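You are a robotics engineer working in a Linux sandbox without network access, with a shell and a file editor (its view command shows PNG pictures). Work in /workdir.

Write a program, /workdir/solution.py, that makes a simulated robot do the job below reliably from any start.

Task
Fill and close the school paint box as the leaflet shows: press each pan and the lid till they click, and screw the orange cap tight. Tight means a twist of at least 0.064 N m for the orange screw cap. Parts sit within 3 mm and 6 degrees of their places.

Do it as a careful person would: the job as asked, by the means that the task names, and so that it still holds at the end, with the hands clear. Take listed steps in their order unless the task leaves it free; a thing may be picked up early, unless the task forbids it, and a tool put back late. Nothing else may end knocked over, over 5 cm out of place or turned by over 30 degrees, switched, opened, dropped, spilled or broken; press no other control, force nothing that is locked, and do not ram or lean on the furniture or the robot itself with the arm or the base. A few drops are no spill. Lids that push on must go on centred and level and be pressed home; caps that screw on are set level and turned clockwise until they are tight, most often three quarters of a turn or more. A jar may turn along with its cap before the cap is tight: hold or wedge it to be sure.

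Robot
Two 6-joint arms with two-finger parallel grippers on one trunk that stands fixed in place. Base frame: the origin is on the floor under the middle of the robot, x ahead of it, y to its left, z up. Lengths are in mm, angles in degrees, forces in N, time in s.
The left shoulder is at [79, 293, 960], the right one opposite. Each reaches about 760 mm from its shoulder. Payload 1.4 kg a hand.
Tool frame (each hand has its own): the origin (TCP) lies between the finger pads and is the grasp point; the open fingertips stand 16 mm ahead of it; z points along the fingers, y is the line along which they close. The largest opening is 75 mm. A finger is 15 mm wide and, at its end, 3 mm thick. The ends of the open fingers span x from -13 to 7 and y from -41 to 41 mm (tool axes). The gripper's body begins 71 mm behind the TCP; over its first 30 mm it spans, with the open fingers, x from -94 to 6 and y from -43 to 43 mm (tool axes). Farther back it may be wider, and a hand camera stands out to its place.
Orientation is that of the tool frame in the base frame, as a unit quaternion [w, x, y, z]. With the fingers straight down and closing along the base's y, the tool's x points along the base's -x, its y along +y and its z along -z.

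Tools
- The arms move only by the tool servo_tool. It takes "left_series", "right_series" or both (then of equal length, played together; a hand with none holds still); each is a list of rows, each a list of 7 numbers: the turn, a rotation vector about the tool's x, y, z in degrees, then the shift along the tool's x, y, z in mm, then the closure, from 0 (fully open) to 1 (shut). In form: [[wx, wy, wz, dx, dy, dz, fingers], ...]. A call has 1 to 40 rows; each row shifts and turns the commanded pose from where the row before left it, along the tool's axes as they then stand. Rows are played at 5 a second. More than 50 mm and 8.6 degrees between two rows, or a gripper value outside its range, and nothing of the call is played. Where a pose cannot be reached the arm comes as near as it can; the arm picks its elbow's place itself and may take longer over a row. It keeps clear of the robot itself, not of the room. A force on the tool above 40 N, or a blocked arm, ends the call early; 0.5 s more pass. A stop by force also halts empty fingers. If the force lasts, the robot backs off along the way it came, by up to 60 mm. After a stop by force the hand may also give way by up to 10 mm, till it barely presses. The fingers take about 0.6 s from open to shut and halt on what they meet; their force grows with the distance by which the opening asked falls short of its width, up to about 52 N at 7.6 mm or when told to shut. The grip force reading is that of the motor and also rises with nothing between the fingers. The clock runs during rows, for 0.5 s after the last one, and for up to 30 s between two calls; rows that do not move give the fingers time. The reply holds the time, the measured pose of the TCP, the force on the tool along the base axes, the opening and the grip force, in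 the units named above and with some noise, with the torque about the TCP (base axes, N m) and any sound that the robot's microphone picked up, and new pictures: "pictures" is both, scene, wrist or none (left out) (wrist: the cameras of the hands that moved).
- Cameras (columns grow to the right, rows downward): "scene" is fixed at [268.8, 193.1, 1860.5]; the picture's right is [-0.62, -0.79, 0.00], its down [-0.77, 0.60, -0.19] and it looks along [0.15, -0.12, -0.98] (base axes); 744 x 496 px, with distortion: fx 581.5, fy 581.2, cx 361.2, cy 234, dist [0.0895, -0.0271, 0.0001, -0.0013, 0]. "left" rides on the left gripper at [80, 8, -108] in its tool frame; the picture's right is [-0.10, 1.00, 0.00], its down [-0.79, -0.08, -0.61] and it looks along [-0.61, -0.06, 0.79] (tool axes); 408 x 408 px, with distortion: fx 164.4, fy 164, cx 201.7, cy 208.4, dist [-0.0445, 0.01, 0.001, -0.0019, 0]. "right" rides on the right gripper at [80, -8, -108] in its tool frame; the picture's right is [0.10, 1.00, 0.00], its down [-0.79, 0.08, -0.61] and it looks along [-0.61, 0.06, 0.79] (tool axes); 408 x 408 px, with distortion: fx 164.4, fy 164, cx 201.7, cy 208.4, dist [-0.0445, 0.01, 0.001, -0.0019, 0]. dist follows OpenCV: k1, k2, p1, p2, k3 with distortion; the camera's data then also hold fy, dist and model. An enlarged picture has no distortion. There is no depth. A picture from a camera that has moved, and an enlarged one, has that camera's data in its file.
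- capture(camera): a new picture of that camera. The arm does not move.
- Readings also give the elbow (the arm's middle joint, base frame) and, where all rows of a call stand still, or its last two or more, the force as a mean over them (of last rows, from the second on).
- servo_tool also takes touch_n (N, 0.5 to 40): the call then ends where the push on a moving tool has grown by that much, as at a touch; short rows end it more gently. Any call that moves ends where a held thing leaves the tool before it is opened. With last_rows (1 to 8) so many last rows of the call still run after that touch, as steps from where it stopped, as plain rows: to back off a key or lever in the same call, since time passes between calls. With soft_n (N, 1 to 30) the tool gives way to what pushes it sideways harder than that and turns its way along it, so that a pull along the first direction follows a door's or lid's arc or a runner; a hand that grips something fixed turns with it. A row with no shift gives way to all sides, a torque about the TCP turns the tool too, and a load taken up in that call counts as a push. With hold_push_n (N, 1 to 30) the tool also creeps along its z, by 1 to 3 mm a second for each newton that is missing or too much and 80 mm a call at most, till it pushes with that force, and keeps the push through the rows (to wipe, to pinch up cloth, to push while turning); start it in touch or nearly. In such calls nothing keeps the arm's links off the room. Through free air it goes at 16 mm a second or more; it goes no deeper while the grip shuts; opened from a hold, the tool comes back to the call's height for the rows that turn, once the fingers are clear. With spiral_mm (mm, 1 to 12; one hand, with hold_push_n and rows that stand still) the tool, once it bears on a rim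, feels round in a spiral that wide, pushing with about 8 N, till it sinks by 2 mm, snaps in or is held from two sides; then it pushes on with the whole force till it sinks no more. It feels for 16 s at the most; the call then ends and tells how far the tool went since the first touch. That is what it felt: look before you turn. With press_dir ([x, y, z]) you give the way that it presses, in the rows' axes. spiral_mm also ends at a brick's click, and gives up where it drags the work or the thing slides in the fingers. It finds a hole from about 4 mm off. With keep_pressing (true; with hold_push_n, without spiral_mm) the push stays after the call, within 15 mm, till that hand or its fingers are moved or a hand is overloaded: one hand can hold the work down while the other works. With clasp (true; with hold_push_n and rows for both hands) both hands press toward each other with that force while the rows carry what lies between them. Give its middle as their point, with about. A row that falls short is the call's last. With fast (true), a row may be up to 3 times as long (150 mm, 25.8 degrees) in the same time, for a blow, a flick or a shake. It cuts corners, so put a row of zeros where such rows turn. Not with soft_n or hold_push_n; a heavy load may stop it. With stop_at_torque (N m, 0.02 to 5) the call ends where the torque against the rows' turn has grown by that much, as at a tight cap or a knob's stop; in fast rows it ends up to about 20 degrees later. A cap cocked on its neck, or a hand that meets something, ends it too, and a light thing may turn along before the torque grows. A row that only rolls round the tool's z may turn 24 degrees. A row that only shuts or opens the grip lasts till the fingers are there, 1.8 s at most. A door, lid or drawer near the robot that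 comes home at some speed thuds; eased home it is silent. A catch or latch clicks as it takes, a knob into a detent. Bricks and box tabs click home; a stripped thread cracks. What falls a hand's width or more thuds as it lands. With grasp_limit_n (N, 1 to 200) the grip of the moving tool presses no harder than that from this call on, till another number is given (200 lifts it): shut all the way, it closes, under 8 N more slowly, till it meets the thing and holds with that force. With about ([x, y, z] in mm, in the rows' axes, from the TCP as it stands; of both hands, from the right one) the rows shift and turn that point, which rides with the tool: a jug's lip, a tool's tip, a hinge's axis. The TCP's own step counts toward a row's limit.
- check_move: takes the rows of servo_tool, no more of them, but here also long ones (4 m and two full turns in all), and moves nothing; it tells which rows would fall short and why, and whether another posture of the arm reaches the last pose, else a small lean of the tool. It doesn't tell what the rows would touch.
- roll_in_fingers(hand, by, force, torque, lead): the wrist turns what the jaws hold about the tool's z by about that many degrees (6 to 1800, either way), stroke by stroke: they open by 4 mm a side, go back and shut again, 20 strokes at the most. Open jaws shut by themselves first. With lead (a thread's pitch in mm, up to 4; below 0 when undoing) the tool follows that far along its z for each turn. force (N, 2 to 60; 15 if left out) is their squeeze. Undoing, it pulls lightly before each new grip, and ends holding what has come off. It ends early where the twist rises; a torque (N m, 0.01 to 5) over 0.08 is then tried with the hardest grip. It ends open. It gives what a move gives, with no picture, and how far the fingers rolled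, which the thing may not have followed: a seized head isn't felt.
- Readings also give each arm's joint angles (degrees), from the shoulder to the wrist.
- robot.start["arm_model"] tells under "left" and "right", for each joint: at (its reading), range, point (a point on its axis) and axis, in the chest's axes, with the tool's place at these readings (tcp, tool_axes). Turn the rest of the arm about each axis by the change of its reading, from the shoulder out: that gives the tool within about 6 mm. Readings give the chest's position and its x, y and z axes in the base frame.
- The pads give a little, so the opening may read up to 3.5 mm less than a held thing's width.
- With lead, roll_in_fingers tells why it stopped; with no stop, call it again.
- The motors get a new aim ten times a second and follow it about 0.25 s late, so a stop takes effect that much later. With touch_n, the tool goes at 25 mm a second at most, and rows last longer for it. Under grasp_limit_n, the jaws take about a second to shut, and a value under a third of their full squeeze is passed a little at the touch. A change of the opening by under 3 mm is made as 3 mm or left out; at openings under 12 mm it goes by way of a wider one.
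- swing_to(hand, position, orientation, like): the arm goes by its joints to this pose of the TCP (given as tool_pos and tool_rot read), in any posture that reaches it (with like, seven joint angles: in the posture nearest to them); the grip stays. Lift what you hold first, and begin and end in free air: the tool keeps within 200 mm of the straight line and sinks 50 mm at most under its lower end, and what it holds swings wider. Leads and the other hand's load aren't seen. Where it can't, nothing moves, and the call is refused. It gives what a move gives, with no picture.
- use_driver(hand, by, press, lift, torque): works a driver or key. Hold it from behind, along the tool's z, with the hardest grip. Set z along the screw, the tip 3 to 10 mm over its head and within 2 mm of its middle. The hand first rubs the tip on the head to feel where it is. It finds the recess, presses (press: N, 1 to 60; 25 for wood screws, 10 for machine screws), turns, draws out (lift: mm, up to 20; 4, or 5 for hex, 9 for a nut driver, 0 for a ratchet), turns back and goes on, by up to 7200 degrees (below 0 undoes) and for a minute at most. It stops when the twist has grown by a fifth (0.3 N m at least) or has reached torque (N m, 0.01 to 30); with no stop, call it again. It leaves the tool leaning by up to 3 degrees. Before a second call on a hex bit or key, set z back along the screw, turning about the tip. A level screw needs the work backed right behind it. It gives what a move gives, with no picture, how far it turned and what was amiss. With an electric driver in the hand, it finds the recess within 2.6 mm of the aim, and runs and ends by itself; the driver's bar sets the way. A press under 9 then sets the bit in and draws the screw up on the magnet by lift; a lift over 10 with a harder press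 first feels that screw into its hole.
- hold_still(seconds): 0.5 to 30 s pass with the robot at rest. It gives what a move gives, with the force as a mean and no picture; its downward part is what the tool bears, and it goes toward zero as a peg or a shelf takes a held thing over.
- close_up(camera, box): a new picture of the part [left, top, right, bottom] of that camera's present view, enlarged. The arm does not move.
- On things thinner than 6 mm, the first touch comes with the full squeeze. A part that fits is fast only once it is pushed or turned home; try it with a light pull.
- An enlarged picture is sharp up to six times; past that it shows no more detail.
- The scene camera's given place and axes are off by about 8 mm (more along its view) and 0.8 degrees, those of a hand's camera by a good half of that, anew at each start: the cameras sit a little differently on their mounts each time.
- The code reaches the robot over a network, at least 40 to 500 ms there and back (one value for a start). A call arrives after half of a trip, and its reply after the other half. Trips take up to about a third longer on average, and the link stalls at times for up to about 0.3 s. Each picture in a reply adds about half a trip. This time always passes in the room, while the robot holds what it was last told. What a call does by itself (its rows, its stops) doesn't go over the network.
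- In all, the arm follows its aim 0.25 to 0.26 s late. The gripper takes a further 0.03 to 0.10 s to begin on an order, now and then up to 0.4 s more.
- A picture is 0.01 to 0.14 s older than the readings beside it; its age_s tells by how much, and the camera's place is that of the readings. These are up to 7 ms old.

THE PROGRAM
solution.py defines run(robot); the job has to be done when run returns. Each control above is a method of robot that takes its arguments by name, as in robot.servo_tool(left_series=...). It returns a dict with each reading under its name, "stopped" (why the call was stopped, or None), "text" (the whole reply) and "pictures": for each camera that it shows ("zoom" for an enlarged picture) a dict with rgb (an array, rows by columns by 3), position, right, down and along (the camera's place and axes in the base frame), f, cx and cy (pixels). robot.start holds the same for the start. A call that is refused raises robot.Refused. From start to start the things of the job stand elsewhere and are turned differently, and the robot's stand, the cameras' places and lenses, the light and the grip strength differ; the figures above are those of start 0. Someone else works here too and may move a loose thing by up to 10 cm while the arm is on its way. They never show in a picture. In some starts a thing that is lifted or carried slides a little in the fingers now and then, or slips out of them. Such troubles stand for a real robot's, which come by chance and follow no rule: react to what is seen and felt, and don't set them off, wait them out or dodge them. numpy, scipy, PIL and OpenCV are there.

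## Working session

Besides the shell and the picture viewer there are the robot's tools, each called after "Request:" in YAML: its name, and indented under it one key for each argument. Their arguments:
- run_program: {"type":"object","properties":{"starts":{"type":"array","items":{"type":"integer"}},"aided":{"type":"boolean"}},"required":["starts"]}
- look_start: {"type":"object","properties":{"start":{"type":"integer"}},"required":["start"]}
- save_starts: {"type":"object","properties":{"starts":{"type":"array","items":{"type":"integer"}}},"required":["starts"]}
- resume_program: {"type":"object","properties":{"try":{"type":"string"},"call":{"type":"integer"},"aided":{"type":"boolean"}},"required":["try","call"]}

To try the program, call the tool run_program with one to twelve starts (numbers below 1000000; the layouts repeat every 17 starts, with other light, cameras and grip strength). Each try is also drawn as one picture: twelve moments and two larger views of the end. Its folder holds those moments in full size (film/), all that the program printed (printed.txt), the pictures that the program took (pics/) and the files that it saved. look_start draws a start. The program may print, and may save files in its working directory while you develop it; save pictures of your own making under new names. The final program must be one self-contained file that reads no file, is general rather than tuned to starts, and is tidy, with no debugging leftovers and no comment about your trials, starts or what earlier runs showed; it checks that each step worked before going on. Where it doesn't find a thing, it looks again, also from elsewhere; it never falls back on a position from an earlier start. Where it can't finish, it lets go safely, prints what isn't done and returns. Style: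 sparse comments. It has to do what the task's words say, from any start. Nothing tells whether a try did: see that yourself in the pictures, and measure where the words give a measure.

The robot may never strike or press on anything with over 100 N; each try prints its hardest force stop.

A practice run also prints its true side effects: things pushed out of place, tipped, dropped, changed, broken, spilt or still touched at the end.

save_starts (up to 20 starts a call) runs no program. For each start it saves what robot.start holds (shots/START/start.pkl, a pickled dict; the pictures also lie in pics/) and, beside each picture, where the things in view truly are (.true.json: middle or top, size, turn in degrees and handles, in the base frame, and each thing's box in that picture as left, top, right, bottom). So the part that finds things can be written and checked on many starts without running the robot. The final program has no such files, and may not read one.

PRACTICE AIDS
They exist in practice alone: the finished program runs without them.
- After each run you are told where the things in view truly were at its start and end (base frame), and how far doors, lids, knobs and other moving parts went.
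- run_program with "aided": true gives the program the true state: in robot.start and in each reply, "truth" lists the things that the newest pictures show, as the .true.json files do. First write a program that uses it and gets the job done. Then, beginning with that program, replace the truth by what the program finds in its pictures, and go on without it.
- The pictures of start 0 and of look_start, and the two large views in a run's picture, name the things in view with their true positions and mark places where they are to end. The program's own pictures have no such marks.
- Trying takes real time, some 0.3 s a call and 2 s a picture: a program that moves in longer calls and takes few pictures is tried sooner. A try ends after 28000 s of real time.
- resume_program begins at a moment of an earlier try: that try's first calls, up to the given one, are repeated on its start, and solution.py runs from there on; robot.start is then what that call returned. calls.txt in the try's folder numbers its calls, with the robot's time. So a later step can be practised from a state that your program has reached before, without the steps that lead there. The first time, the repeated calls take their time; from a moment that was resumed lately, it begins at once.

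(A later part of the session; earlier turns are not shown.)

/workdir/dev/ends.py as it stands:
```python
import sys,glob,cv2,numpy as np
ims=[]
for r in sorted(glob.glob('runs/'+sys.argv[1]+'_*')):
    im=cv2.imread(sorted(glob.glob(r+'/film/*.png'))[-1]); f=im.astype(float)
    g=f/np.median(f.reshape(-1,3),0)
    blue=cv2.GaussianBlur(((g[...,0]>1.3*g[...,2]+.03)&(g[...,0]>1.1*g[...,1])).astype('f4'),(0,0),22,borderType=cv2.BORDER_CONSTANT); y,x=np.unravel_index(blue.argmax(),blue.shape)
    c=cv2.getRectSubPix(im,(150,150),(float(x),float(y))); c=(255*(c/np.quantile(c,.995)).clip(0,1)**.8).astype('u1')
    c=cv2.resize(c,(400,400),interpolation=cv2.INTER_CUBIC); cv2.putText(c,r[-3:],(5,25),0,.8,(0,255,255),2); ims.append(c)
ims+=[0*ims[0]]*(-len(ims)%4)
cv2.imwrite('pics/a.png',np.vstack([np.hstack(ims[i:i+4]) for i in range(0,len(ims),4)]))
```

Request:
run_program:
  starts: [312,313,314,315,316,322,323,324,325,326,327,343]

```text
start 312: the program ran to its end; ended at 2151 s after 1569 calls; force stops 0; side effects: none; picture: runs/048_start312/film.png
truly, at the start (base frame, mm): paint brush middle [501.0, 370.0, 764.0], turned -90.0 degrees; yellow dabber middle [426.0, 514.0, 758.0], turned -58.0 degrees; green eraser middle [460.0, 225.0, 759.0], turned -103.0 degrees; square water well middle [461.0, 372.0, 764.0], turned -107.0 degrees; white paint pan middle [525.0, -292.0, 759.0], turned 57.0 degrees; yellow paint pan middle [466.0, -299.0, 759.0], turned 92.0 degrees; orange paint pan middle [649.0, -241.0, 759.0], turned 117.0 degrees; red paint pan middle [586.0, -86.0, 759.0], turned 155.0 degrees; pink paint pan middle [523.0, -150.0, 759.0], turned -6.0 degrees; purple paint pan middle [572.0, -218.0, 759.0], turned 55.0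 degrees; blue paint pan middle [579.0, -138.0, 759.0], turned -99.0 degrees; teal paint pan middle [422.0, -235.0, 759.0], turned -62.0 degrees; green paint pan middle [482.0, -96.0, 759.0], turned 47.0 degrees; brown paint pan middle [662.0, -102.0, 759.0], turned -69.0 degrees; grey paint pan middle [650.0, -166.0, 759.0], turned 69.0 degrees; black paint pan middle [424.0, -157.0, 759.0], turned -116.0 degrees
truly, at the end (base frame, mm): paint brush middle [523.0, 118.0, 768.0], turned -89.0 degrees; yellow dabber middle [568.0, 2.0, 765.0], turned -89.0 degrees; green eraser middle [525.0, 2.0, 763.0], turned -90.0 degrees; square water well middle [615.0, 3.0, 768.0], turned 178.0 degrees; white paint pan middle [618.0, 187.0, 764.0], turned 90.0 degrees; yellow paint pan middle [618.0, 159.0, 764.0], turned -90.0 degrees; orange paint pan middle [618.0, 131.0, 764.0], turned 91.0 degrees; red paint pan middle [618.0, 103.0, 764.0], turned 90.0 degrees; pink paint pan middle [618.0, 75.0, 764.0], turned 90.0 degrees; purple paint pan middle [618.0, 47.0, 764.0], turned 90.0 degrees; blue paint pan middle [562.0, 186.0, 764.0], turned 91.0 degrees; teal paint pan middle [562.0, 158.0, 764.0], turned 90.0 degrees; green paint pan middle [562.0, 130.0, 764.0], turned 90.0 degrees; brown paint pan middle [562.0, 102.0, 764.0], turned -90.0 degrees; grey paint pan middle [562.0, 74.0, 764.0], turned 91.0 degrees; black paint pan middle [562.0, 46.0, 764.0], turned -90.0 degrees
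[646]  poke red pan
[904]   !! left ['follow', 'let_go', 'release'] ['heard: pop']
[909]  poke purple pan
done 18 cpu 75 clicks 13 mem [199, 194]

start 313: the program ran to its end; ended at 1799 s after 1224 calls; force stops 0; side effects: none; picture: runs/048_start313/film.png
truly, at the start (base frame, mm): paint brush middle [450.0, 370.0, 764.0], turned -90.0 degrees; yellow dabber middle [532.0, 274.0, 761.0], turned -117.0 degrees; green eraser middle [391.0, 500.0, 759.0], turned -128.0 degrees; square water well middle [350.0, 266.0, 758.0], turned -166.0 degrees; white paint pan middle [397.0, -348.0, 751.0], turned 41.0 degrees; yellow paint pan middle [462.0, -272.0, 759.0], turned 178.0 degrees; orange paint pan middle [388.0, -120.0, 759.0], turned 100.0 degrees; red paint pan middle [546.0, -108.0, 759.0], turned 151.0 degrees; pink paint pan middle [483.0, -214.0, 759.0], turned -147.0 degrees; purple paint pan middle [594.0, -209.0, 759.0], turned -84.0 degrees; blue paint pan middle [466.0, -125.0, 759.0], turned -108.0 degrees; teal paint pan middle [564.0, -255.0, 759.0], turned -122.0 degrees; green paint pan middle [542.0, -200.0, 759.0], turned 62.0 degrees; brown paint pan middle [510.0, -308.0, 759.0], turned 109.0 degrees; grey paint pan middle [374.0, -210.0, 759.0], turned 47.0 degrees; black paint pan middle [340.0, -264.0, 747.0], turned 33.0 degrees
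truly, at the end (base frame, mm): paint brush middle [473.0, 118.0, 768.0], turned -90.0 degrees; yellow dabber middle [517.0, 2.0, 765.0], turned -89.0 degrees; green eraser middle [476.0, 2.0, 763.0], turned -90.0 degrees; square water well middle [565.0, 2.0, 768.0], turned -180.0 degrees; white paint pan middle [568.0, 187.0, 764.0], turned -90.0 degrees; yellow paint pan middle [568.0, 159.0, 764.0], turned -90.0 degrees; orange paint pan middle [568.0, 131.0, 764.0], turned 90.0 degrees; red paint pan middle [568.0, 103.0, 764.0], turned 90.0 degrees; pink paint pan middle [568.0, 75.0, 764.0], turned -90.0 degrees; purple paint pan middle [568.0, 47.0, 764.0], turned -90.0 degrees; blue paint pan middle [512.0, 187.0, 764.0], turned -91.0 degrees; teal paint pan middle [512.0, 159.0, 764.0], turned 90.0 degrees; green paint pan middle [512.0, 131.0, 764.0], turned 90.0 degrees; brown paint pan middle [512.0, 103.0, 764.0], turned -90.0 degrees; grey paint pan middle [512.0, 75.0, 764.0], turned 90.0 degrees; black paint pan middle [512.0, 47.0, 764.0], turned 91.0 degrees

done 18 cpu 72 clicks 13 mem [200, 188]

start 314: the program ran to its end; ended at 1886 s after 1349 calls; force stops 0; side effects: none; picture: runs/048_start314/film.png
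truly, at the start (base frame, mm): paint brush middle [451.0, 320.0, 764.0], turned -90.0 degrees; yellow dabber middle [404.0, 464.0, 758.0], turned 65.0 degrees; green eraser middle [377.0, 237.0, 759.0], turned 113.0 degrees; square water well middle [407.0, 88.0, 764.0], turned -151.0 degrees; white paint pan middle [536.0, -346.0, 759.0], turned -45.0 degrees; yellow paint pan middle [355.0, -261.0, 747.0], turned 165.0 degrees; orange paint pan middle [598.0, -243.0, 759.0], turned -90.0 degrees; red paint pan middle [510.0, -145.0, 759.0], turned -90.0 degrees; pink paint pan middle [623.0, -335.0, 759.0], turned -7.0 degrees; purple paint pan middle [528.0, -220.0, 759.0], turned 85.0 degrees; blue paint pan middle [432.0, -246.0, 759.0], turned 150.0 degrees; teal paint pan middle [557.0, -266.0, 759.0], turned -180.0 degrees; green paint pan middle [343.0, -201.0, 747.0], turned 95.0 degrees; brown paint pan middle [608.0, -179.0, 759.0], turned 31.0 degrees; grey paint pan middle [351.0, -346.0, 747.0], turned -21.0 degrees; black paint pan middle [410.0, -162.0, 759.0], turned 128.0 degrees
truly, at the end (base frame, mm): paint brush middle [474.0, 69.0, 768.0], turned -90.0 degrees; yellow dabber middle [518.0, -48.0, 765.0], turned -90.0 degrees; green eraser middle [475.0, -48.0, 763.0], turned 90.0 degrees; square water well middle [565.0, -47.0, 768.0], turned 179.0 degrees; white paint pan middle [569.0, 137.0, 764.0], turned -90.0 degrees; yellow paint pan middle [569.0, 109.0, 764.0], turned 90.0 degrees; orange paint pan middle [569.0, 81.0, 764.0], turned 90.0 degrees; red paint pan middle [569.0, 53.0, 764.0], turned 90.0 degrees; pink paint pan middle [568.0, 25.0, 764.0], turned 90.0 degrees; purple paint pan middle [568.0, -3.0, 764.0], turned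 90.0 degrees; blue paint pan middle [513.0, 137.0, 764.0], turned -90.0 degrees; teal paint pan middle [513.0, 109.0, 764.0], turned 90.0 degrees; green paint pan middle [513.0, 81.0, 764.0], turned 90.0 degrees; brown paint pan middle [513.0, 53.0, 764.0], turned 89.0 degrees; grey paint pan middle [512.0, 25.0, 764.0], turned 90.0 degrees; black paint pan middle [512.0, -3.0, 764.0], turned -90.0 degrees

done 18 cpu 71 clicks 13 mem [201, 192]

start 315: the program ran to its end; ended at 1968 s after 1316 calls; force stops 0; side effects: none; picture: runs/048_start315/film.png
truly, at the start (base frame, mm): paint brush middle [451.0, 270.0, 764.0], turned -90.0 degrees; yellow dabber middle [384.0, 391.0, 761.0], turned -119.0 degrees; green eraser middle [580.0, 157.0, 759.0], turned 76.0 degrees; square water well middle [381.0, 289.0, 764.0], turned 21.0 degrees; white paint pan middle [518.0, -421.0, 759.0], turned 11.0 degrees; yellow paint pan middle [352.0, -188.0, 747.0], turned -33.0 degrees; orange paint pan middle [607.0, -272.0, 759.0], turned -134.0 degrees; red paint pan middle [351.0, -415.0, 747.0], turned 17.0 degrees; pink paint pan middle [573.0, -350.0, 759.0], turned -114.0 degrees; purple paint pan middle [446.0, -216.0, 759.0], turned 89.0 degrees; blue paint pan middle [437.0, -326.0, 759.0], turned -180.0 degrees; teal paint pan middle [521.0, -370.0, 759.0], turned 6.0 degrees; green paint pan middle [547.0, -254.0, 759.0], turned 17.0 degrees; brown paint pan middle [625.0, -196.0, 759.0], turned -5.0 degrees; grey paint pan middle [498.0, -265.0, 759.0], turned -91.0 degrees; black paint pan middle [338.0, -330.0, 747.0], turned -35.0 degrees
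truly, at the end (base frame, mm): paint brush middle [473.0, 19.0, 768.0], turned -90.0 degrees; yellow dabber middle [517.0, -98.0, 765.0], turned -90.0 degrees; green eraser middle [475.0, -98.0, 763.0], turned 91.0 degrees; square water well middle [565.0, -97.0, 768.0], turned 178.0 degrees; white paint pan middle [568.0, 87.0, 764.0], turned -90.0 degrees; yellow paint pan middle [568.0, 59.0, 764.0], turned -90.0 degrees; orange paint pan middle [568.0, 31.0, 764.0], turned 89.0 degrees; red paint pan middle [568.0, 3.0, 764.0], turned 90.0 degrees; pink paint pan middle [568.0, -25.0, 764.0], turned -90.0 degrees; purple paint pan middle [568.0, -53.0, 764.0], turned 90.0 degrees; blue paint pan middle [512.0, 87.0, 764.0], turned -90.0 degrees; teal paint pan middle [512.0, 59.0, 764.0], turned 90.0 degrees; green paint pan middle [512.0, 31.0, 764.0], turned 90.0 degrees; brown paint pan middle [512.0, 3.0, 764.0], turned 90.0 degrees; grey paint pan middle [512.0, -25.0, 764.0], turned -91.0 degrees; black paint pan middle [512.0, -53.0, 764.0], turned 90.0 degrees
[572]  poke orange pan
[738] SETBACK purple pan the part is not where it was take transfer advance
[858]   !! right ['grip', 'let_go', 'release'] ["right hand out of reach, approached as far as the arm can: ro
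[861]  poke blue pan
done 18 cpu 79 clicks 13 mem [203, 193]

start 316: the program ran to its end; ended at 1842 s after 1420 calls; force stops 0; side effects: none; picture: runs/048_start316/film.png
truly, at the start (base frame, mm): paint brush middle [450.0, 420.0, 764.0], turned -90.0 degrees; yellow dabber middle [362.0, 543.0, 758.0], turned 168.0 degrees; green eraser middle [365.0, 409.0, 758.0], turned 151.0 degrees; square water well middle [388.0, 119.0, 764.0], turned -129.0 degrees; white paint pan middle [498.0, -270.0, 759.0], turned 94.0 degrees; yellow paint pan middle [559.0, -135.0, 759.0], turned -111.0 degrees; orange paint pan middle [631.0, -55.0, 759.0], turned 60.0 degrees; red paint pan middle [347.0, -156.0, 747.0], turned 95.0 degrees; pink paint pan middle [590.0, -260.0, 759.0], turned 93.0 degrees; purple paint pan middle [602.0, -177.0, 759.0], turned 91.0 degrees; blue paint pan middle [348.0, -35.0, 747.0], turned -131.0 degrees; teal paint pan middle [556.0, -190.0, 759.0], turned 17.0 degrees; green paint pan middle [458.0, -39.0, 759.0], turned -41.0 degrees; brown paint pan middle [528.0, -60.0, 759.0], turned 54.0 degrees; grey paint pan middle [477.0, -196.0, 759.0], turned 57.0 degrees; black paint pan middle [371.0, -218.0, 759.0], turned 151.0 degrees
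truly, at the end (base frame, mm): paint brush middle [473.0, 168.0, 768.0], turned -90.0 degrees; yellow dabber middle [519.0, 52.0, 765.0], turned 90.0 degrees; green eraser middle [477.0, 52.0, 763.0], turned 89.0 degrees; square water well middle [566.0, 52.0, 768.0], turned 88.0 degrees; white paint pan middle [569.0, 236.0, 764.0], turned 89.0 degrees; yellow paint pan middle [569.0, 208.0, 764.0], turned -90.0 degrees; orange paint pan middle [569.0, 180.0, 764.0], turned -90.0 degrees; red paint pan middle [569.0, 152.0, 764.0], turned 90.0 degrees; pink paint pan middle [569.0, 124.0, 764.0], turned 90.0 degrees; purple paint pan middle [569.0, 96.0, 764.0], turned -90.0 degrees; blue paint pan middle [513.0, 236.0, 764.0], turned -91.0 degrees; teal paint pan middle [513.0, 208.0, 764.0], turned 90.0 degrees; green paint pan middle [513.0, 180.0, 764.0], turned -90.0 degrees; brown paint pan middle [513.0, 152.0, 764.0], turned -90.0 degrees; grey paint pan middle [513.0, 124.0, 764.0], turned 90.0 degrees; black paint pan middle [513.0, 96.0, 764.0], turned 90.0 degrees
[1243] SETBACK water well the part may not be in its place transfer advance persist
done 18 cpu 76 clicks 13 mem [202, 190]

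start 322: the program ran to its end; ended at 1569 s after 1218 calls; force stops 0; side effects: none; picture: runs/048_start322/film.png
truly, at the start (base frame, mm): paint brush middle [401.0, 370.0, 764.0], turned -90.0 degrees; yellow dabber middle [304.0, 462.0, 756.0], turned 26.0 degrees; green eraser middle [350.0, 523.0, 754.0], turned 110.0 degrees; square water well middle [361.0, 328.0, 764.0], turned 13.0 degrees; white paint pan middle [423.0, -240.0, 759.0], turned -155.0 degrees; yellow paint pan middle [578.0, -270.0, 759.0], turned 11.0 degrees; orange paint pan middle [465.0, -89.0, 759.0], turned -38.0 degrees; red paint pan middle [338.0, -86.0, 759.0], turned -59.0 degrees; pink paint pan middle [477.0, -237.0, 759.0], turned -26.0 degrees; purple paint pan middle [401.0, -100.0, 759.0], turned 129.0 degrees; blue paint pan middle [294.0, -299.0, 747.0], turned 43.0 degrees; teal paint pan middle [530.0, -298.0, 759.0], turned 86.0 degrees; green paint pan middle [577.0, -331.0, 757.0], turned 158.0 degrees; brown paint pan middle [515.0, -108.0, 759.0], turned -145.0 degrees; grey paint pan middle [381.0, -318.0, 759.0], turned -69.0 degrees; black paint pan middle [323.0, -246.0, 759.0], turned -31.0 degrees
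truly, at the end (base frame, mm): paint brush middle [424.0, 118.0, 768.0], turned -90.0 degrees; yellow dabber middle [468.0, 2.0, 765.0], turned -90.0 degrees; green eraser middle [426.0, 2.0, 763.0], turned -90.0 degrees; square water well middle [515.0, 2.0, 768.0], turned 89.0 degrees; white paint pan middle [519.0, 186.0, 764.0], turned 90.0 degrees; yellow paint pan middle [519.0, 158.0, 764.0], turned -90.0 degrees; orange paint pan middle [519.0, 130.0, 764.0], turned -90.0 degrees; red paint pan middle [518.0, 102.0, 764.0], turned -90.0 degrees; pink paint pan middle [518.0, 74.0, 764.0], turned -90.0 degrees; purple paint pan middle [518.0, 46.0, 764.0], turned 90.0 degrees; blue paint pan middle [463.0, 186.0, 764.0], turned -90.0 degrees; teal paint pan middle [463.0, 158.0, 764.0], turned 90.0 degrees; green paint pan middle [463.0, 130.0, 764.0], turned -90.0 degrees; brown paint pan middle [462.0, 102.0, 764.0], turned -90.0 degrees; grey paint pan middle [462.0, 74.0, 764.0], turned 90.0 degrees; black paint pan middle [462.0, 46.0, 764.0], turned 90.0 degrees

done 18 cpu 68 clicks 13 mem [202, 195]

start 323: the program ran to its end; ended at 2201 s after 1375 calls; force stops 0; side effects: none; picture: runs/048_start323/film.png
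truly, at the start (base frame, mm): paint brush middle [501.0, 370.0, 764.0], turned -90.0 degrees; yellow dabber middle [498.0, 531.0, 753.0], turned 6.0 degrees; green eraser middle [430.0, 461.0, 759.0], turned 41.0 degrees; square water well middle [433.0, 316.0, 764.0], turned 68.0 degrees; white paint pan middle [392.0, -104.0, 747.0], turned 85.0 degrees; yellow paint pan middle [427.0, -224.0, 759.0], turned -144.0 degrees; orange paint pan middle [610.0, -287.0, 759.0], turned 130.0 degrees; red paint pan middle [669.0, -146.0, 759.0], turned -32.0 degrees; pink paint pan middle [513.0, -235.0, 759.0], turned -23.0 degrees; purple paint pan middle [559.0, -308.0, 759.0], turned 111.0 degrees; blue paint pan middle [392.0, -311.0, 747.0], turned -42.0 degrees; teal paint pan middle [678.0, -258.0, 759.0], turned 148.0 degrees; green paint pan middle [524.0, -110.0, 759.0], turned 35.0 degrees; brown paint pan middle [608.0, -107.0, 759.0], turned 25.0 degrees; grey paint pan middle [393.0, -156.0, 751.0], turned 162.0 degrees; black paint pan middle [575.0, -202.0, 759.0], turned 94.0 degrees
truly, at the end (base frame, mm): paint brush middle [523.0, 119.0, 768.0], turned -90.0 degrees; yellow dabber middle [567.0, 3.0, 765.0], turned 90.0 degrees; green eraser middle [526.0, 3.0, 763.0], turned 90.0 degrees; square water well middle [615.0, 3.0, 768.0], turned -2.0 degrees; white paint pan middle [619.0, 187.0, 764.0], turned 89.0 degrees; yellow paint pan middle [619.0, 159.0, 764.0], turned -90.0 degrees; orange paint pan middle [619.0, 131.0, 764.0], turned 90.0 degrees; red paint pan middle [619.0, 103.0, 764.0], turned -90.0 degrees; pink paint pan middle [619.0, 75.0, 763.0], turned 89.0 degrees; purple paint pan middle [619.0, 47.0, 764.0], turned 90.0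 degrees; blue paint pan middle [563.0, 187.0, 764.0], turned -90.0 degrees; teal paint pan middle [563.0, 159.0, 764.0], turned -90.0 degrees; green paint pan middle [563.0, 131.0, 764.0], turned 90.0 degrees; brown paint pan middle [563.0, 103.0, 764.0], turned 90.0 degrees; grey paint pan middle [563.0, 75.0, 764.0], turned -90.0 degrees; black paint pan middle [563.0, 47.0, 764.0], turned 90.0 degrees

done 18 cpu 76 clicks 13 mem [207, 192]

start 324: the program ran to its end; ended at 1576 s after 1239 calls; force stops 0; side effects: none; picture: runs/048_start324/film.png
truly, at the start (base frame, mm): paint brush middle [451.0, 420.0, 764.0], turned -90.0 degrees; yellow dabber middle [399.0, 570.0, 755.0], turned -172.0 degrees; green eraser middle [375.0, 137.0, 759.0], turned -165.0 degrees; square water well middle [390.0, 407.0, 764.0], turned -165.0 degrees; white paint pan middle [491.0, -272.0, 759.0], turned 150.0 degrees; yellow paint pan middle [435.0, -44.0, 759.0], turned 104.0 degrees; orange paint pan middle [595.0, -109.0, 759.0], turned -90.0 degrees; red paint pan middle [581.0, -269.0, 759.0], turned -2.0 degrees; pink paint pan middle [627.0, -270.0, 759.0], turned -171.0 degrees; purple paint pan middle [347.0, -155.0, 747.0], turned -12.0 degrees; blue paint pan middle [443.0, -126.0, 759.0], turned -170.0 degrees; teal paint pan middle [497.0, -68.0, 759.0], turned -66.0 degrees; green paint pan middle [347.0, -257.0, 751.0], turned 151.0 degrees; brown paint pan middle [550.0, -57.0, 759.0], turned 127.0 degrees; grey paint pan middle [540.0, -178.0, 759.0], turned 114.0 degrees; black paint pan middle [341.0, -81.0, 747.0], turned -149.0 degrees
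truly, at the end (base frame, mm): paint brush middle [473.0, 168.0, 768.0], turned -90.0 degrees; yellow dabber middle [518.0, 52.0, 765.0], turned 90.0 degrees; green eraser middle [476.0, 52.0, 763.0], turned 90.0 degrees; square water well middle [565.0, 53.0, 768.0], turned 178.0 degrees; white paint pan middle [568.0, 237.0, 764.0], turned 90.0 degrees; yellow paint pan middle [568.0, 209.0, 764.0], turned 90.0 degrees; orange paint pan middle [568.0, 181.0, 764.0], turned 90.0 degrees; red paint pan middle [568.0, 153.0, 764.0], turned -90.0 degrees; pink paint pan middle [568.0, 125.0, 764.0], turned 90.0 degrees; purple paint pan middle [568.0, 97.0, 764.0], turned 90.0 degrees; blue paint pan middle [512.0, 237.0, 764.0], turned -90.0 degrees; teal paint pan middle [512.0, 209.0, 764.0], turned -90.0 degrees; green paint pan middle [512.0, 181.0, 764.0], turned -91.0 degrees; brown paint pan middle [512.0, 153.0, 764.0], turned 90.0 degrees; grey paint pan middle [512.0, 125.0, 764.0], turned -90.0 degrees; black paint pan middle [512.0, 97.0, 764.0], turned 90.0 degrees
[863]  poke green pan
[1091] replan
done 18 cpu 69 clicks 13 mem [204, 195]

start 325: the program ran to its end; ended at 2471 s after 1748 calls; force stops 0; side effects: none; picture: runs/048_start325/film.png
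truly, at the start (base frame, mm): paint brush middle [501.0, 320.0, 764.0], turned -90.0 degrees; yellow dabber middle [499.0, 447.0, 761.0], turned 114.0 degrees; green eraser middle [424.0, 358.0, 759.0], turned 86.0 degrees; square water well middle [444.0, 259.0, 764.0], turned -54.0 degrees; white paint pan middle [565.0, -373.0, 759.0], turned -141.0 degrees; yellow paint pan middle [671.0, -213.0, 759.0], turned -154.0 degrees; orange paint pan middle [649.0, -387.0, 754.0], turned 2.0 degrees; red paint pan middle [648.0, -145.0, 759.0], turned -33.0 degrees; pink paint pan middle [670.0, -323.0, 759.0], turned -52.0 degrees; purple paint pan middle [438.0, -254.0, 759.0], turned -29.0 degrees; blue paint pan middle [441.0, -172.0, 759.0], turned -18.0 degrees; teal paint pan middle [579.0, -294.0, 759.0], turned 16.0 degrees; green paint pan middle [391.0, -308.0, 747.0], turned -121.0 degrees; brown paint pan middle [506.0, -224.0, 759.0], turned -131.0 degrees; grey paint pan middle [388.0, -211.0, 747.0], turned 32.0 degrees; black paint pan middle [449.0, -382.0, 756.0], turned -42.0 degrees
truly, at the end (base frame, mm): paint brush middle [524.0, 67.0, 768.0], turned -90.0 degrees; yellow dabber middle [568.0, -47.0, 765.0], turned 90.0 degrees; green eraser middle [526.0, -46.0, 763.0], turned 90.0 degrees; square water well middle [615.0, -47.0, 768.0], turned 88.0 degrees; white paint pan middle [619.0, 137.0, 764.0], turned -90.0 degrees; yellow paint pan middle [619.0, 109.0, 764.0], turned -90.0 degrees; orange paint pan middle [619.0, 81.0, 764.0], turned 90.0 degrees; red paint pan middle [619.0, 53.0, 764.0], turned -91.0 degrees; pink paint pan middle [619.0, 25.0, 764.0], turned -90.0 degrees; purple paint pan middle [619.0, -3.0, 764.0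], turned -90.0 degrees; blue paint pan middle [563.0, 137.0, 764.0], turned 90.0 degrees; teal paint pan middle [563.0, 109.0, 764.0], turned 89.0 degrees; green paint pan middle [563.0, 81.0, 764.0], turned -91.0 degrees; brown paint pan middle [563.0, 53.0, 764.0], turned -91.0 degrees; grey paint pan middle [563.0, 25.0, 764.0], turned 89.0 degrees; black paint pan middle [563.0, -3.0, 764.0], turned -90.0 degrees
[272] SETBACK white pan the part is not where it was take transfer advance
[338] SETBACK white pan the part is not where it was take transfer advance
[404]   !! left ['follow', 'let_go', 'release'] ['heard: pop']
[630] replan
[633] replan
[636] replan
[640] SETBACK red pan the part is not where it was take transfer advance
[1527]  inserted water well False [-161.9  185.4   -3.    -1.3    1.8   60.6]
done 18 cpu 122 clicks 13 mem [209, 204]

start 326: the program ran to its end; ended at 2039 s after 1337 calls; force stops 0; side effects: none; picture: runs/048_start326/film.png
truly, at the start (base frame, mm): paint brush middle [501.0, 270.0, 764.0], turned -90.0 degrees; yellow dabber middle [402.0, 292.0, 754.0], turned 103.0 degrees; green eraser middle [483.0, 423.0, 754.0], turned 96.0 degrees; square water well middle [696.0, 47.0, 764.0], turned -44.0 degrees; white paint pan middle [582.0, -188.0, 759.0], turned -104.0 degrees; yellow paint pan middle [559.0, -279.0, 759.0], turned -170.0 degrees; orange paint pan middle [643.0, -386.0, 759.0], turned -88.0 degrees; red paint pan middle [429.0, -197.0, 759.0], turned 27.0 degrees; pink paint pan middle [399.0, -323.0, 747.0], turned -151.0 degrees; purple paint pan middle [630.0, -214.0, 759.0], turned -34.0 degrees; blue paint pan middle [630.0, -285.0, 759.0], turned 158.0 degrees; teal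 paint pan middle [681.0, -312.0, 759.0], turned -117.0 degrees; green paint pan middle [476.0, -227.0, 759.0], turned -96.0 degrees; brown paint pan middle [519.0, -266.0, 759.0], turned 7.0 degrees; grey paint pan middle [423.0, -376.0, 759.0], turned -166.0 degrees; black paint pan middle [525.0, -189.0, 759.0], turned -91.0 degrees
truly, at the end (base frame, mm): paint brush middle [524.0, 17.0, 768.0], turned -90.0 degrees; yellow dabber middle [567.0, -98.0, 765.0], turned 90.0 degrees; green eraser middle [526.0, -99.0, 763.0], turned 90.0 degrees; square water well middle [616.0, -99.0, 768.0], turned 0.0 degrees; white paint pan middle [618.0, 86.0, 764.0], turned -90.0 degrees; yellow paint pan middle [618.0, 58.0, 764.0], turned -90.0 degrees; orange paint pan middle [618.0, 30.0, 764.0], turned -90.0 degrees; red paint pan middle [618.0, 2.0, 764.0], turned 91.0 degrees; pink paint pan middle [619.0, -26.0, 764.0], turned -89.0 degrees; purple paint pan middle [619.0, -54.0, 764.0], turned -90.0 degrees; blue paint pan middle [562.0, 86.0, 764.0], turned 91.0 degrees; teal paint pan middle [562.0, 58.0, 764.0], turned -90.0 degrees; green paint pan middle [562.0, 30.0, 764.0], turned -90.0 degrees; brown paint pan middle [562.0, 2.0, 764.0], turned 90.0 degrees; grey paint pan middle [563.0, -26.0, 764.0], turned -90.0 degrees; black paint pan middle [563.0, -54.0, 764.0], turned -90.0 degrees
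[908]  poke blue pan
done 18 cpu 81 clicks 13 mem [208, 201]

start 327: the program ran to its end; ended at 1843 s after 1266 calls; force stops 0; side effects: none; picture: runs/048_start327/film.png
truly, at the start (base frame, mm): paint brush middle [401.0, 270.0, 764.0], turned -90.0 degrees; yellow dabber middle [397.0, 429.0, 753.0], turned 159.0 degrees; green eraser middle [463.0, 205.0, 759.0], turned 124.0 degrees; square water well middle [259.0, 213.0, 752.0], turned 169.0 degrees; white paint pan middle [331.0, -279.0, 759.0], turned -14.0 degrees; yellow paint pan middle [377.0, -282.0, 759.0], turned 40.0 degrees; orange paint pan middle [487.0, -336.0, 759.0], turned 138.0 degrees; red paint pan middle [511.0, -268.0, 759.0], turned 135.0 degrees; pink paint pan middle [288.0, -410.0, 747.0], turned 122.0 degrees; purple paint pan middle [366.0, -189.0, 759.0], turned -70.0 degrees; blue paint pan middle [489.0, -203.0, 759.0], turned 13.0 degrees; teal paint pan middle [468.0, -423.0, 759.0], turned 149.0 degrees; green paint pan middle [312.0, -363.0, 756.0], turned 101.0 degrees; brown paint pan middle [561.0, -424.0, 759.0], turned 75.0 degrees; grey paint pan middle [421.0, -202.0, 759.0], turned 12.0 degrees; black paint pan middle [303.0, -192.0, 747.0], turned 162.0 degrees
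truly, at the end (base frame, mm): paint brush middle [422.0, 21.0, 768.0], turned -90.0 degrees; yellow dabber middle [466.0, -96.0, 765.0], turned 90.0 degrees; green eraser middle [424.0, -97.0, 763.0], turned 90.0 degrees; square water well middle [514.0, -97.0, 768.0], turned -2.0 degrees; white paint pan middle [518.0, 87.0, 764.0], turned 90.0 degrees; yellow paint pan middle [518.0, 59.0, 764.0], turned 90.0 degrees; orange paint pan middle [518.0, 31.0, 764.0], turned 90.0 degrees; red paint pan middle [518.0, 3.0, 764.0], turned 90.0 degrees; pink paint pan middle [517.0, -25.0, 764.0], turned 90.0 degrees; purple paint pan middle [517.0, -53.0, 764.0], turned 90.0 degrees; blue paint pan middle [462.0, 87.0, 764.0], turned -90.0 degrees; teal paint pan middle [462.0, 59.0, 764.0], turned -90.0 degrees; green paint pan middle [462.0, 31.0, 764.0], turned -90.0 degrees; brown paint pan middle [462.0, 3.0, 764.0], turned 90.0 degrees; grey paint pan middle [461.0, -25.0, 764.0], turned 89.0 degrees; black paint pan middle [461.0, -53.0, 764.0], turned -91.0 degrees
[1224] SETBACK water well the part may not be in its place transfer advance persist
done 18 cpu 80 clicks 13 mem [207, 199]

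start 343: the program ran to its end; ended at 1788 s after 1455 calls; force stops 0; side effects: none; picture: runs/048_start343/film.png
truly, at the start (base frame, mm): paint brush middle [501.0, 270.0, 764.0], turned -90.0 degrees; yellow dabber middle [402.0, 292.0, 754.0], turned 103.0 degrees; green eraser middle [483.0, 423.0, 754.0], turned 96.0 degrees; square water well middle [696.0, 47.0, 764.0], turned -44.0 degrees; white paint pan middle [582.0, -188.0, 759.0], turned -104.0 degrees; yellow paint pan middle [559.0, -279.0, 759.0], turned -170.0 degrees; orange paint pan middle [643.0, -386.0, 759.0], turned -88.0 degrees; red paint pan middle [429.0, -197.0, 759.0], turned 27.0 degrees; pink paint pan middle [399.0, -323.0, 747.0], turned -151.0 degrees; purple paint pan middle [630.0, -214.0, 759.0], turned -34.0 degrees; blue paint pan middle [630.0, -285.0, 759.0], turned 158.0 degrees; teal paint pan middle [681.0, -312.0, 759.0], turned -117.0 degrees; green paint pan middle [476.0, -227.0, 759.0], turned -96.0 degrees; brown paint pan middle [519.0, -266.0, 759.0], turned 7.0 degrees; grey paint pan middle [423.0, -376.0, 759.0], turned -166.0 degrees; black paint pan middle [525.0, -189.0, 759.0], turned -91.0 degrees
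truly, at the end (base frame, mm): paint brush middle [524.0, 17.0, 768.0], turned -90.0 degrees; yellow dabber middle [568.0, -97.0, 765.0], turned -90.0 degrees; green eraser middle [525.0, -98.0, 763.0], turned 90.0 degrees; square water well middle [616.0, -97.0, 768.0], turned -1.0 degrees; white paint pan middle [619.0, 87.0, 764.0], turned -90.0 degrees; yellow paint pan middle [619.0, 59.0, 764.0], turned -90.0 degrees; orange paint pan middle [619.0, 31.0, 764.0], turned -90.0 degrees; red paint pan middle [619.0, 3.0, 764.0], turned 90.0 degrees; pink paint pan middle [619.0, -25.0, 764.0], turned -90.0 degrees; purple paint pan middle [619.0, -53.0, 764.0], turned -89.0 degrees; blue paint pan middle [563.0, 87.0, 764.0], turned 90.0 degrees; teal paint pan middle [563.0, 59.0, 764.0], turned -90.0 degrees; green paint pan middle [563.0, 31.0, 764.0], turned -90.0 degrees; brown paint pan middle [563.0, 3.0, 764.0], turned 91.0 degrees; grey paint pan middle [563.0, -25.0, 764.0], turned -90.0 degrees; black paint pan middle [563.0, -53.0, 764.0], turned -90.0 degrees
[479]   !! right ['grip', 'let_go', 'release'] ["right hand out of reach, approached as far as the arm can: ro
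[577]   !! right ['grip', 'let_go', 'release'] ["right hand out of reach, approached as far as the arm can: ro
[764]  poke green pan
[781] SETBACK green pan the part does not click advance persist fit_in
[938]  poke brown pan
[1286]   !! right ['grip', 'turn_cap', 'tighten'] ['stops so far: 6', 'stopped in row 1 (right hand): the held
[1609] SETBACK dabber the part is not where it was take transfer advance
done 18 cpu 98 clicks 13 mem [198, 194]
```

```bash
cd /workdir && cp -r src src_048 && python dev/ends.py 048; for s in 326 343; do grep -m1 -A10 "^\[[0-9|]*\] plan" runs/048_start$s/trace.txt; done; for r in runs/048_start*; do echo $r $(grep "turned\|seat cap" $r/trace.txt | awk '/turned/{gsub(/[(,)]/,""); printf "%s%s ", substr($3,1,1), $4} END{print ""}') $(grep "seat cap" $r/trace.txt | tail -2 | head -1 | cut -d'[' -f3); done
```

```text
[275|71] plan left at [121.5  56.3  12.2] w 34.0 tilt 51 cost 14.3 g [-1.6 15.3  8.2] askew 10 margin 4
[282|72]    track find<take 0.66 80 [-1.3  0.3  1.   0.7  0.1 -0.6] open 48.1
[286|73]    track find<take 0.72 78 [ 0.1 -0.6 -0.6 -2.1 -2.9 -1.1] open 48.1
[288|74]    track find<take 0.79 67 [ 0.  -0.3  0.2 -2.9 -2.3  1.3] open 48.1
[294|75]    track find<take 0.77 71 [-0.9 -1.3  0.7 -2.2 -2.4 -1.5] open 48.1
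[298|76]    slid? 0.64 57 [-0.4  0.3 -0.1  0.4 -3.3 -0.3]
[298|76]    hold take 0.61 57 1 [-0.5  0.2  0.4  0.1 -1.4 -0.1] open 33.3
[298|76]  taken 33.3 paint []
[298|76]  bring put_down [-112.   -78.    36.6] tilt 51 up [0. 0. 1.]
[302|77]    slid? 0.71 57 [ 0.8  0.2 -1.4  0.5 -1.9 -0.7]
[302|77]    hold bring 0.71 57 2 [ 0.6  0.1 -1.2  0.3 -1.6 -0.4] open 33.3
[223|69] plan left at [121.6  55.7  12.1] w 34.0 tilt 52 cost 14.7 g [-0.8 17.8 10. ] askew 5 margin 5
[230|70]    track find<take 0.72 80 [-0.4 -0.8  0.8  0.5 -1.1 -0.2] open 48.0
[234|71]    track find<take 0.79 77 [-0.8  0.2  0.3 -1.4 -1.  -1.2] open 48.0
[238|72]    track find<take 0.77 77 [-5.4  6.5 -0.7  2.6  1.8  4.2] open 48.0
[240|73]    track find<take 0.72 66 [-0.8  2.2  1.3 -2.  -1.3  1.1] open 48.0
[243|74]    slid? 0.61 57 [ 1.   0.  -2.3 -0.  -2.8  0. ]
[243|74]    hold take 0.55 60 1 [ 0.1  0.2  0.1 -0.   0.7  0.1] open 33.3
[243|74]  taken 33.3 paint []
[243|74]  bring put_down [-112.   -78.    36.6] tilt 53 up [0. 0. 1.]
[247|75]    slid? 0.62 69 [ 2.3  0.4 -2.5 -0.8 -3.1 -0.4]
[247|75]    hold bring 0.5 59 2 [ 0.9 -0.  -1.3 -0.1 -0.8  0.1] open 33.3
runs/048_start312 F30 F30 F30 F30 F30 F30 F30 F0 T12 T1 F0 T2 0.3 0.1 -0.9 -0.1 1.5 0. ]
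runs/048_start313 F36 F36 F36 F36 F36 F36 T8 T5 T4 -0.2 0.2 -0.5 -0.9 0.3 0. ]
runs/048_start314 F33 F33 F33 F33 F33 T21 T27 T8 T1 T1 0.1 0.1 -0.7 -0.9 0.4 -0. ]
runs/048_start315 F42 T19 T14 F42 F42 T18 F42 T1 F0 T2 0.1 0.3 -1.1 -0.9 0.3 -0. ]
runs/048_start316 F33 F33 F33 F33 F0 F33 F33 T24 F0 T2 T8 T8 0.2 0. -0.8 -0.3 0.8 0. ]
runs/048_start322 T26 F39 F39 F39 T32 F0 F39 T8 T3 T4 0. 0.2 -0.8 -0.3 0.5 0. ]
runs/048_start323 F30 F30 T19 F30 F30 F30 T22 T23 T7 T2 T2 0.2 0. -0.6 -1.2 0.3 -0. ]
runs/048_start324 F39 F39 F39 F39 F39 T28 T2 T2 0.1 -0. -0.6 -0.4 0.6 0. ]
runs/048_start325 F27 F27 F27 F27 T7 F27 F27 F27 T21 T8 T2 T1 0. 0. -0.4 -1.1 0.4 0. ]
runs/048_start326 F36 F36 F36 T30 F36 F36 T11 T4 T1 0.9 -0.4 -0.7 -0.8 0.3 -0. ]
runs/048_start327 F54 T20 F54 F54 T16 T21 T1 T1 -0.1 0.2 -0.9 -0.7 -0.1 0. ]
runs/048_start343 F36 F36 F36 F36 F0 F36 T33 T9 T8 T1 0.4 0.1 -0.5 -1.1 0.3 -0. ]
```

View /workdir/pics/a.png

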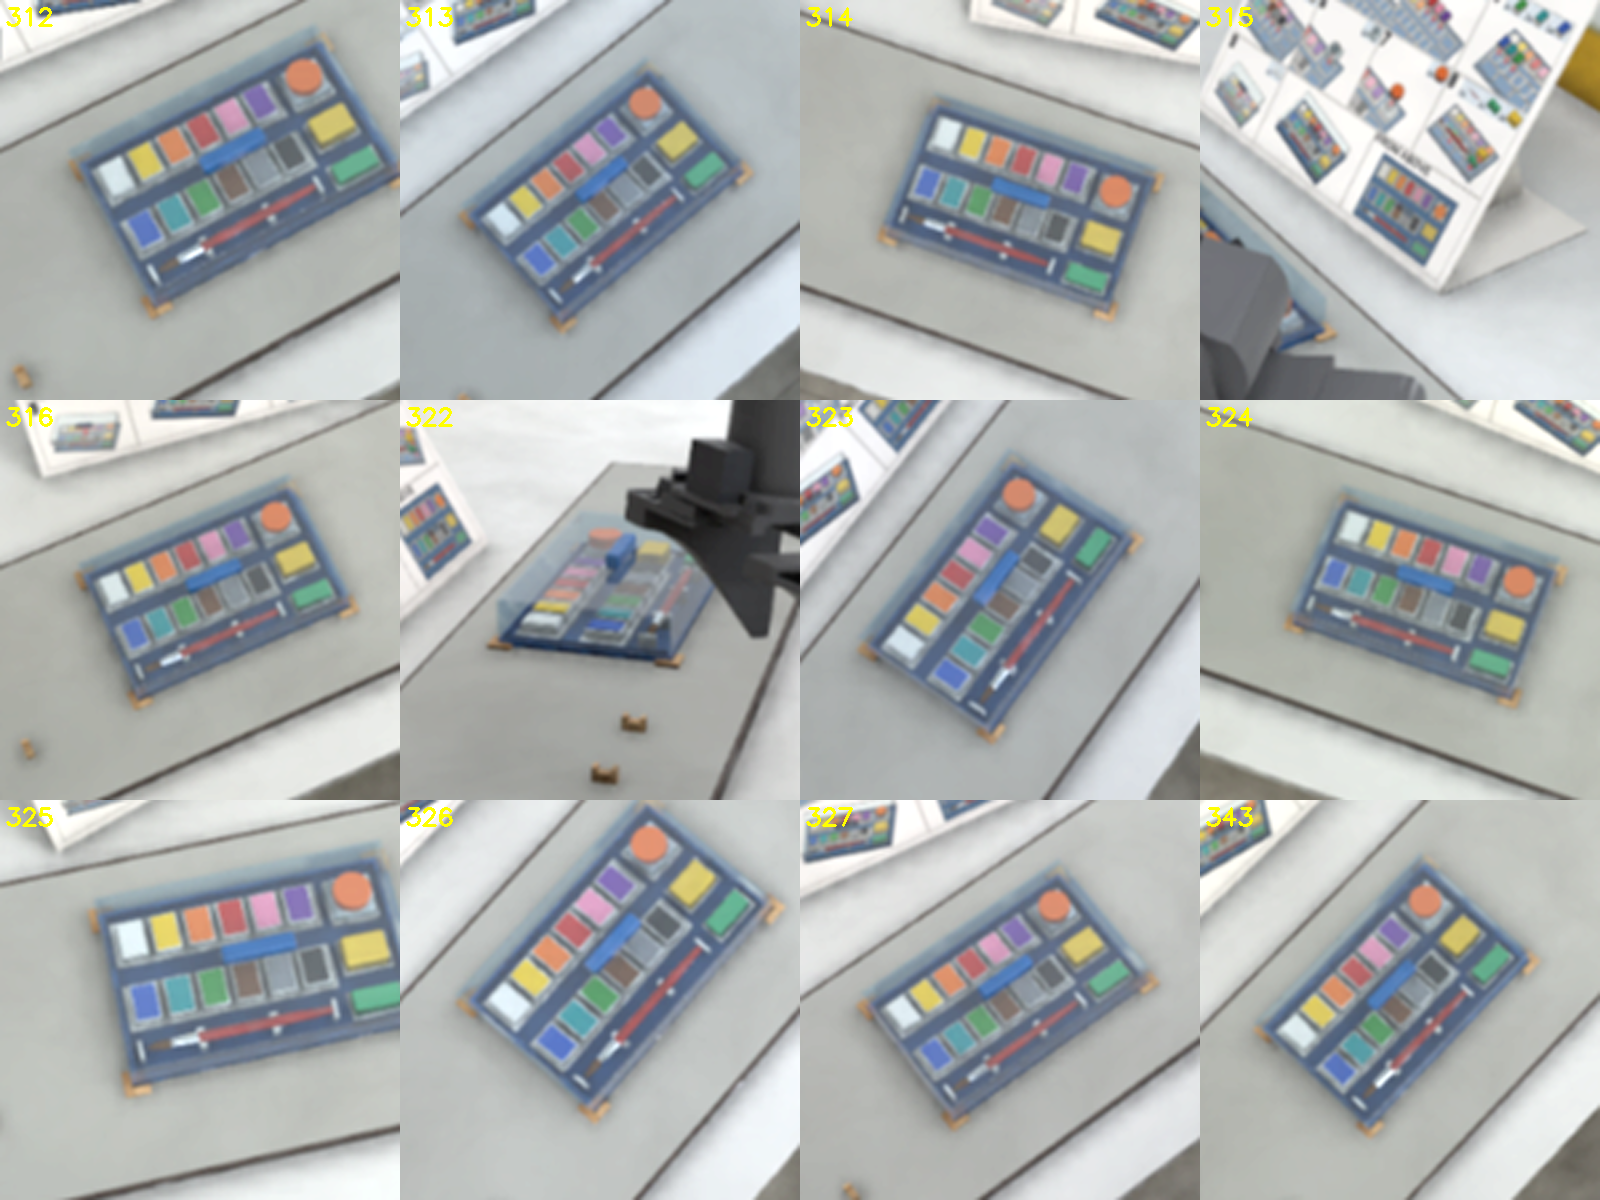

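```bash
cd /workdir && w(){ awk -F'[[|]' -v a=$2 -v b=$3 '$2>=a && $2<=b' runs/048_start$1/trace.txt | grep -v 'box [lr] \|hold \|slid' | cut -c1-190; echo; }; w 325 235 420; w 325 605 680; grep '\*\*' runs/048_start325/trace.txt | tail -n +8 | cut -c1-200
```

```text
[235|65]   identify [-128.8  216.2    5. ] ('well', 0.82, array([-132. ,  217.4,   13.1]), 0)
[241|67]   identify [-148.8  341.2    5. ] None
[251|69]   identify [-73.8 407.5   5. ] ('dabber', 0.9, array([-78. , 408.7,   9.3]), 176)
[260|71]   identify [-150.  315.    5.] ('eraser', 0.86, array([-152.8,  318.3,    7.8]), 1)
[260|71] ===== white pan cpu 29 [183, 170]
[260|71] plan right at [ -10.4 -412.6    8. ] w 22.0 tilt 22 cost 10.8 g [ 0.   4.4 12.5] askew 0 margin 31
[268|72]    track find<take 0.72 76 [-1.  -1.4  0.4 -0.6  1.1 -0.9] open 35.9
[272|73]    track find<take 0.49 76 [ 0.3 -1.3 -0.8 -0.  -0.7  0.2] open 35.9
[272|73] ** SETBACK white pan the part is not where it was take transfer advance
[274|73]  look_again pan [ -10.4 -412.6    8. ]
[281|75]   identify [ -10.4 -412.6    6. ] ('pan', 0.79, array([ -11.3, -413.3,    8.9]), 0)
[281|75] plan right at [ -11.3 -413.3    8.9] w 32.0 tilt 23 cost 11.2 g [-4.4 -0.  12.5] askew 0 margin 29
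[286|76]    track find<take 0.86 72 [ 0.8 -0.7 -0.9 -0.1  0.  -0.1] open 46.0
[290|77]    track find<take 0.81 72 [ 0.7  0.5 -0.9  0.6 -0.6  0. ] open 46.0
[294|78]    track find<take 0.66 72 [ 1.7  1.7 -1.4 -1.  -1.8 -2.5] open 46.0
[299|79]    track find<take 0.63 72 [ 2.1  2.5 -1.2 -0.1 -0.7 -0.4] open 46.0
[303|80]  taken 31.2 paint [82. 80. 81.]
[303|80]  bring put_down [-123.   -95.    32.9] tilt 15 up [-0.1  0.   1. ]
[314|81]   let_go 48.0 [-3.  -1.9  2.8] [1. 3. 2.] at [-125.2 -100.1   20.4] yaw 45 w 31.2
[320|81]  look_again pan [-121.2  -96.3    8.9]
[326|83]   identify [-121.2  -96.3    6. ] ('pan', 0.84, array([-123.9,  -97.6,    9.3]), 1)
[326|83] plan left at [-123.9  -97.6    9.3] w 22.0 tilt 38 cost 6.2 g [-0.   7.  15.5] askew 0 margin 50
[338|84]    track find<take 0.13 76 [12.   1.   1.2  0.4  1.1  1.7] open 35.9
[338|85]    track find<take 0.3 69 [ 20.5  11.6   7.4   4.9   1.1 -31.2] open 35.9
[338|85] ** SETBACK white pan the part is not where it was take transfer advance
[340|85]  look_again pan [-123.9  -97.6    9.3]
[354|87]   identify [-123.9  -97.6    6. ] None
[354|87]  scan 1 ['pan']
[366|91]   identify [-116.4 -171.4    5. ] ('pan', 0.86, array([-118.9, -172.3,    8.9]), 0)
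[366|91] plan left at [-118.9 -172.3    8.9] w 22.0 tilt 38 cost 9.2 g [-0.   7.  15.5] askew 0 margin 34
[377|92]    track find<take 0.82 76 [ 0.2  0.1  0.9  0.4  0.5 -0.1] open 35.9
[382|93]    track find<take 0.78 76 [-2.  -0.1  0.5  0.  -0.2  0. ] open 35.9
[384|94]    track find<take 0.59 76 [-0.9  0.1  0.3 -0.3  0.2 -0.2] open 35.9
[388|95]  taken 20.8 paint [93. 92. 93.]
[388|95]  bring insert [42.  96.  41.5] tilt 38 up [0. 0. 1.]
[396|99]   offset line_up [-0.5  0.2 -1.7  0.   0.3 -0.3] F [-1.1  0.   0.7]
[399|101]   offset feel_in [-1.6  0.3 -0.7 -0.   0.6 -0.5] F [-2.   0.7  1.1]
[403|101]   !! left ['follow', 'press', 'insert'] ['heard: snap']
[403|101]   pressed clicks 1 [-2.6 -0.5 15.4] [ -8. -17.   0.]
[403|101]   let_go 25.5 [-2.6 -0.5 15.4] [ -8. -17.   0.] at [31.7 98.3 25.6] yaw 0 w 20.8
[404|101] **   !! left ['follow', 'let_go', 'release'] ['heard: pop']
[405|101]   !! left ['grip', 'let_go', 'release'] ['heard: snap']
[409|101]  inserted white pan True [0. 0. 0. 0. 0. 0.]
[409|101] ===== yellow pan cpu 36 [183, 172]
[409|101] plan right at [  96.3 -253.3    7.3] w 32.0 tilt 45 cost 13.1 g [-8.1  0.  11.5] askew 0 margin 27
[417|102]    track find<take 0.89 72 [-0.4 -0.2  0.4 -0.1  0.3  0.3] open 46.0

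[605|151]   offset line_up [-0.4 -0.8  0.1 -0.1  0.  -0. ] F [-1.5  0.2  0.2]
[611|153]   offset feel_in [-0.3 -0.3 -1.4 -0.1  0.1 -0.1] F [ 2.8 -2.   1.2]
[614|153]   !! left ['follow', 'press', 'insert'] ['heard: snap']
[614|153]   pressed clicks 3 [-2.   1.1 15. ] [  1. -23.  -2.]
[614|153]   let_go 32.0 [-2.   1.1 15. ] [  1. -23.  -2.] at [27.8 41.6 25.5] yaw 0 w 20.8
[621|153]  inserted orange pan True [0. 0. 0. 0. 0. 0.]
[621|153] ===== red pan cpu 42 [183, 174]
[621|153] plan right at [  73.5 -185.1    7.1] w 22.0 tilt 45 cost 17.4 g [ 0.  13.8 13. ] askew 0 margin 2
[630|154]    track find<take 0.55 49 [  5.6  -1.4   7.1   5.7   3.1 -24. ] open 35.9
[630|155]    track find<take 0.55 48 [ 10.7  -1.1  15.3   7.    1.7 -24. ] open 35.9
[630|155] ** replan
[630|155] plan right at [  84.1 -186.2   22.4] w 22.0 tilt 49 cost 15.5 g [ 0.   8.1 10. ] askew 0 margin 29
[633|156]    track find<take 0.1 65 [ 1.7  2.2  6.7 -2.  -0.8 20.5] open 35.9
[633|157]    track find<take 0.85 65 [19.   8.9 18.4 -6.8 -6.3 23.4] open 35.9
[633|157] ** replan
[633|157] plan right at [ 103.1 -177.3   40.8] w 22.0 tilt 55 cost 18.7 g [0.  9.1 8.9] askew 0 margin 5
[636|158]    track find<take 0.36 69 [ 8.5 15.4  8.8  1.6  4.4 25.1] open 35.9
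[636|159]    track find<take 0.53 69 [11.7  2.7 11.8 -5.1 -9.4 22.8] open 35.9
[636|159] ** replan
[636|159] plan right at [ 114.8 -174.6   52.6] w 32.0 tilt 58 cost 15.9 g [-8.1  0.  10. ] askew 0 margin 32
[640|160]    track find<take 0.62 66 [-7.4  7.6  2.5 -5.6  8.3 13.4] open 45.8
[640|161]    track find<take 0.7 72 [ 6.1 23.3 12.5 -2.6 -5.4 22. ] open 45.8
[640|161] ** SETBACK red pan the part is not where it was take transfer advance
[642|161]  look_again pan [ 114.8 -174.6   52.6]
[646|163]   identify [ 114.8 -174.6    6. ] None
[646|163]  scan 1 ['pan']
[656|167]   identify [  78.5 -178.4    5. ] ('pan', 0.87, array([  72.9, -184.2,    7.5]), 1)
[656|167] plan right at [  72.9 -184.2    7.5] w 22.0 tilt 45 cost 24.5 g [ 0.  13.8 13. ] askew 0 margin 2
[660|168]    track find<take 0.9 76 [ 0.4 -1.   0.3 -0.1 -0.2 -0.1] open 36.1
[665|169]    track find<take 0.81 76 [ 0.4  1.2 -0.1 -0.2 -0.2  0.1] open 36.1
[670|170]    track find<take 0.71 76 [ 0.6  2.3 -0.7  0.1 -0.2  0.1] open 36.1
[672|171]    track find<take 0.66 76 [ 0.6  2.3 -0.3  0.1 -0.3  0.1] open 36.1
[676|172]  taken 20.8 paint [73. 20. 20.]
[676|172]  bring put_down [-105.  -131.    33.5] tilt 37 up [0.  0.1 1. ]

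[1527|371] **  inserted water well False [-161.9  185.4   -3.    -1.3    1.8   60.6]
[2180|500] ** SETBACK dabber the part is not where it was take transfer advance
```

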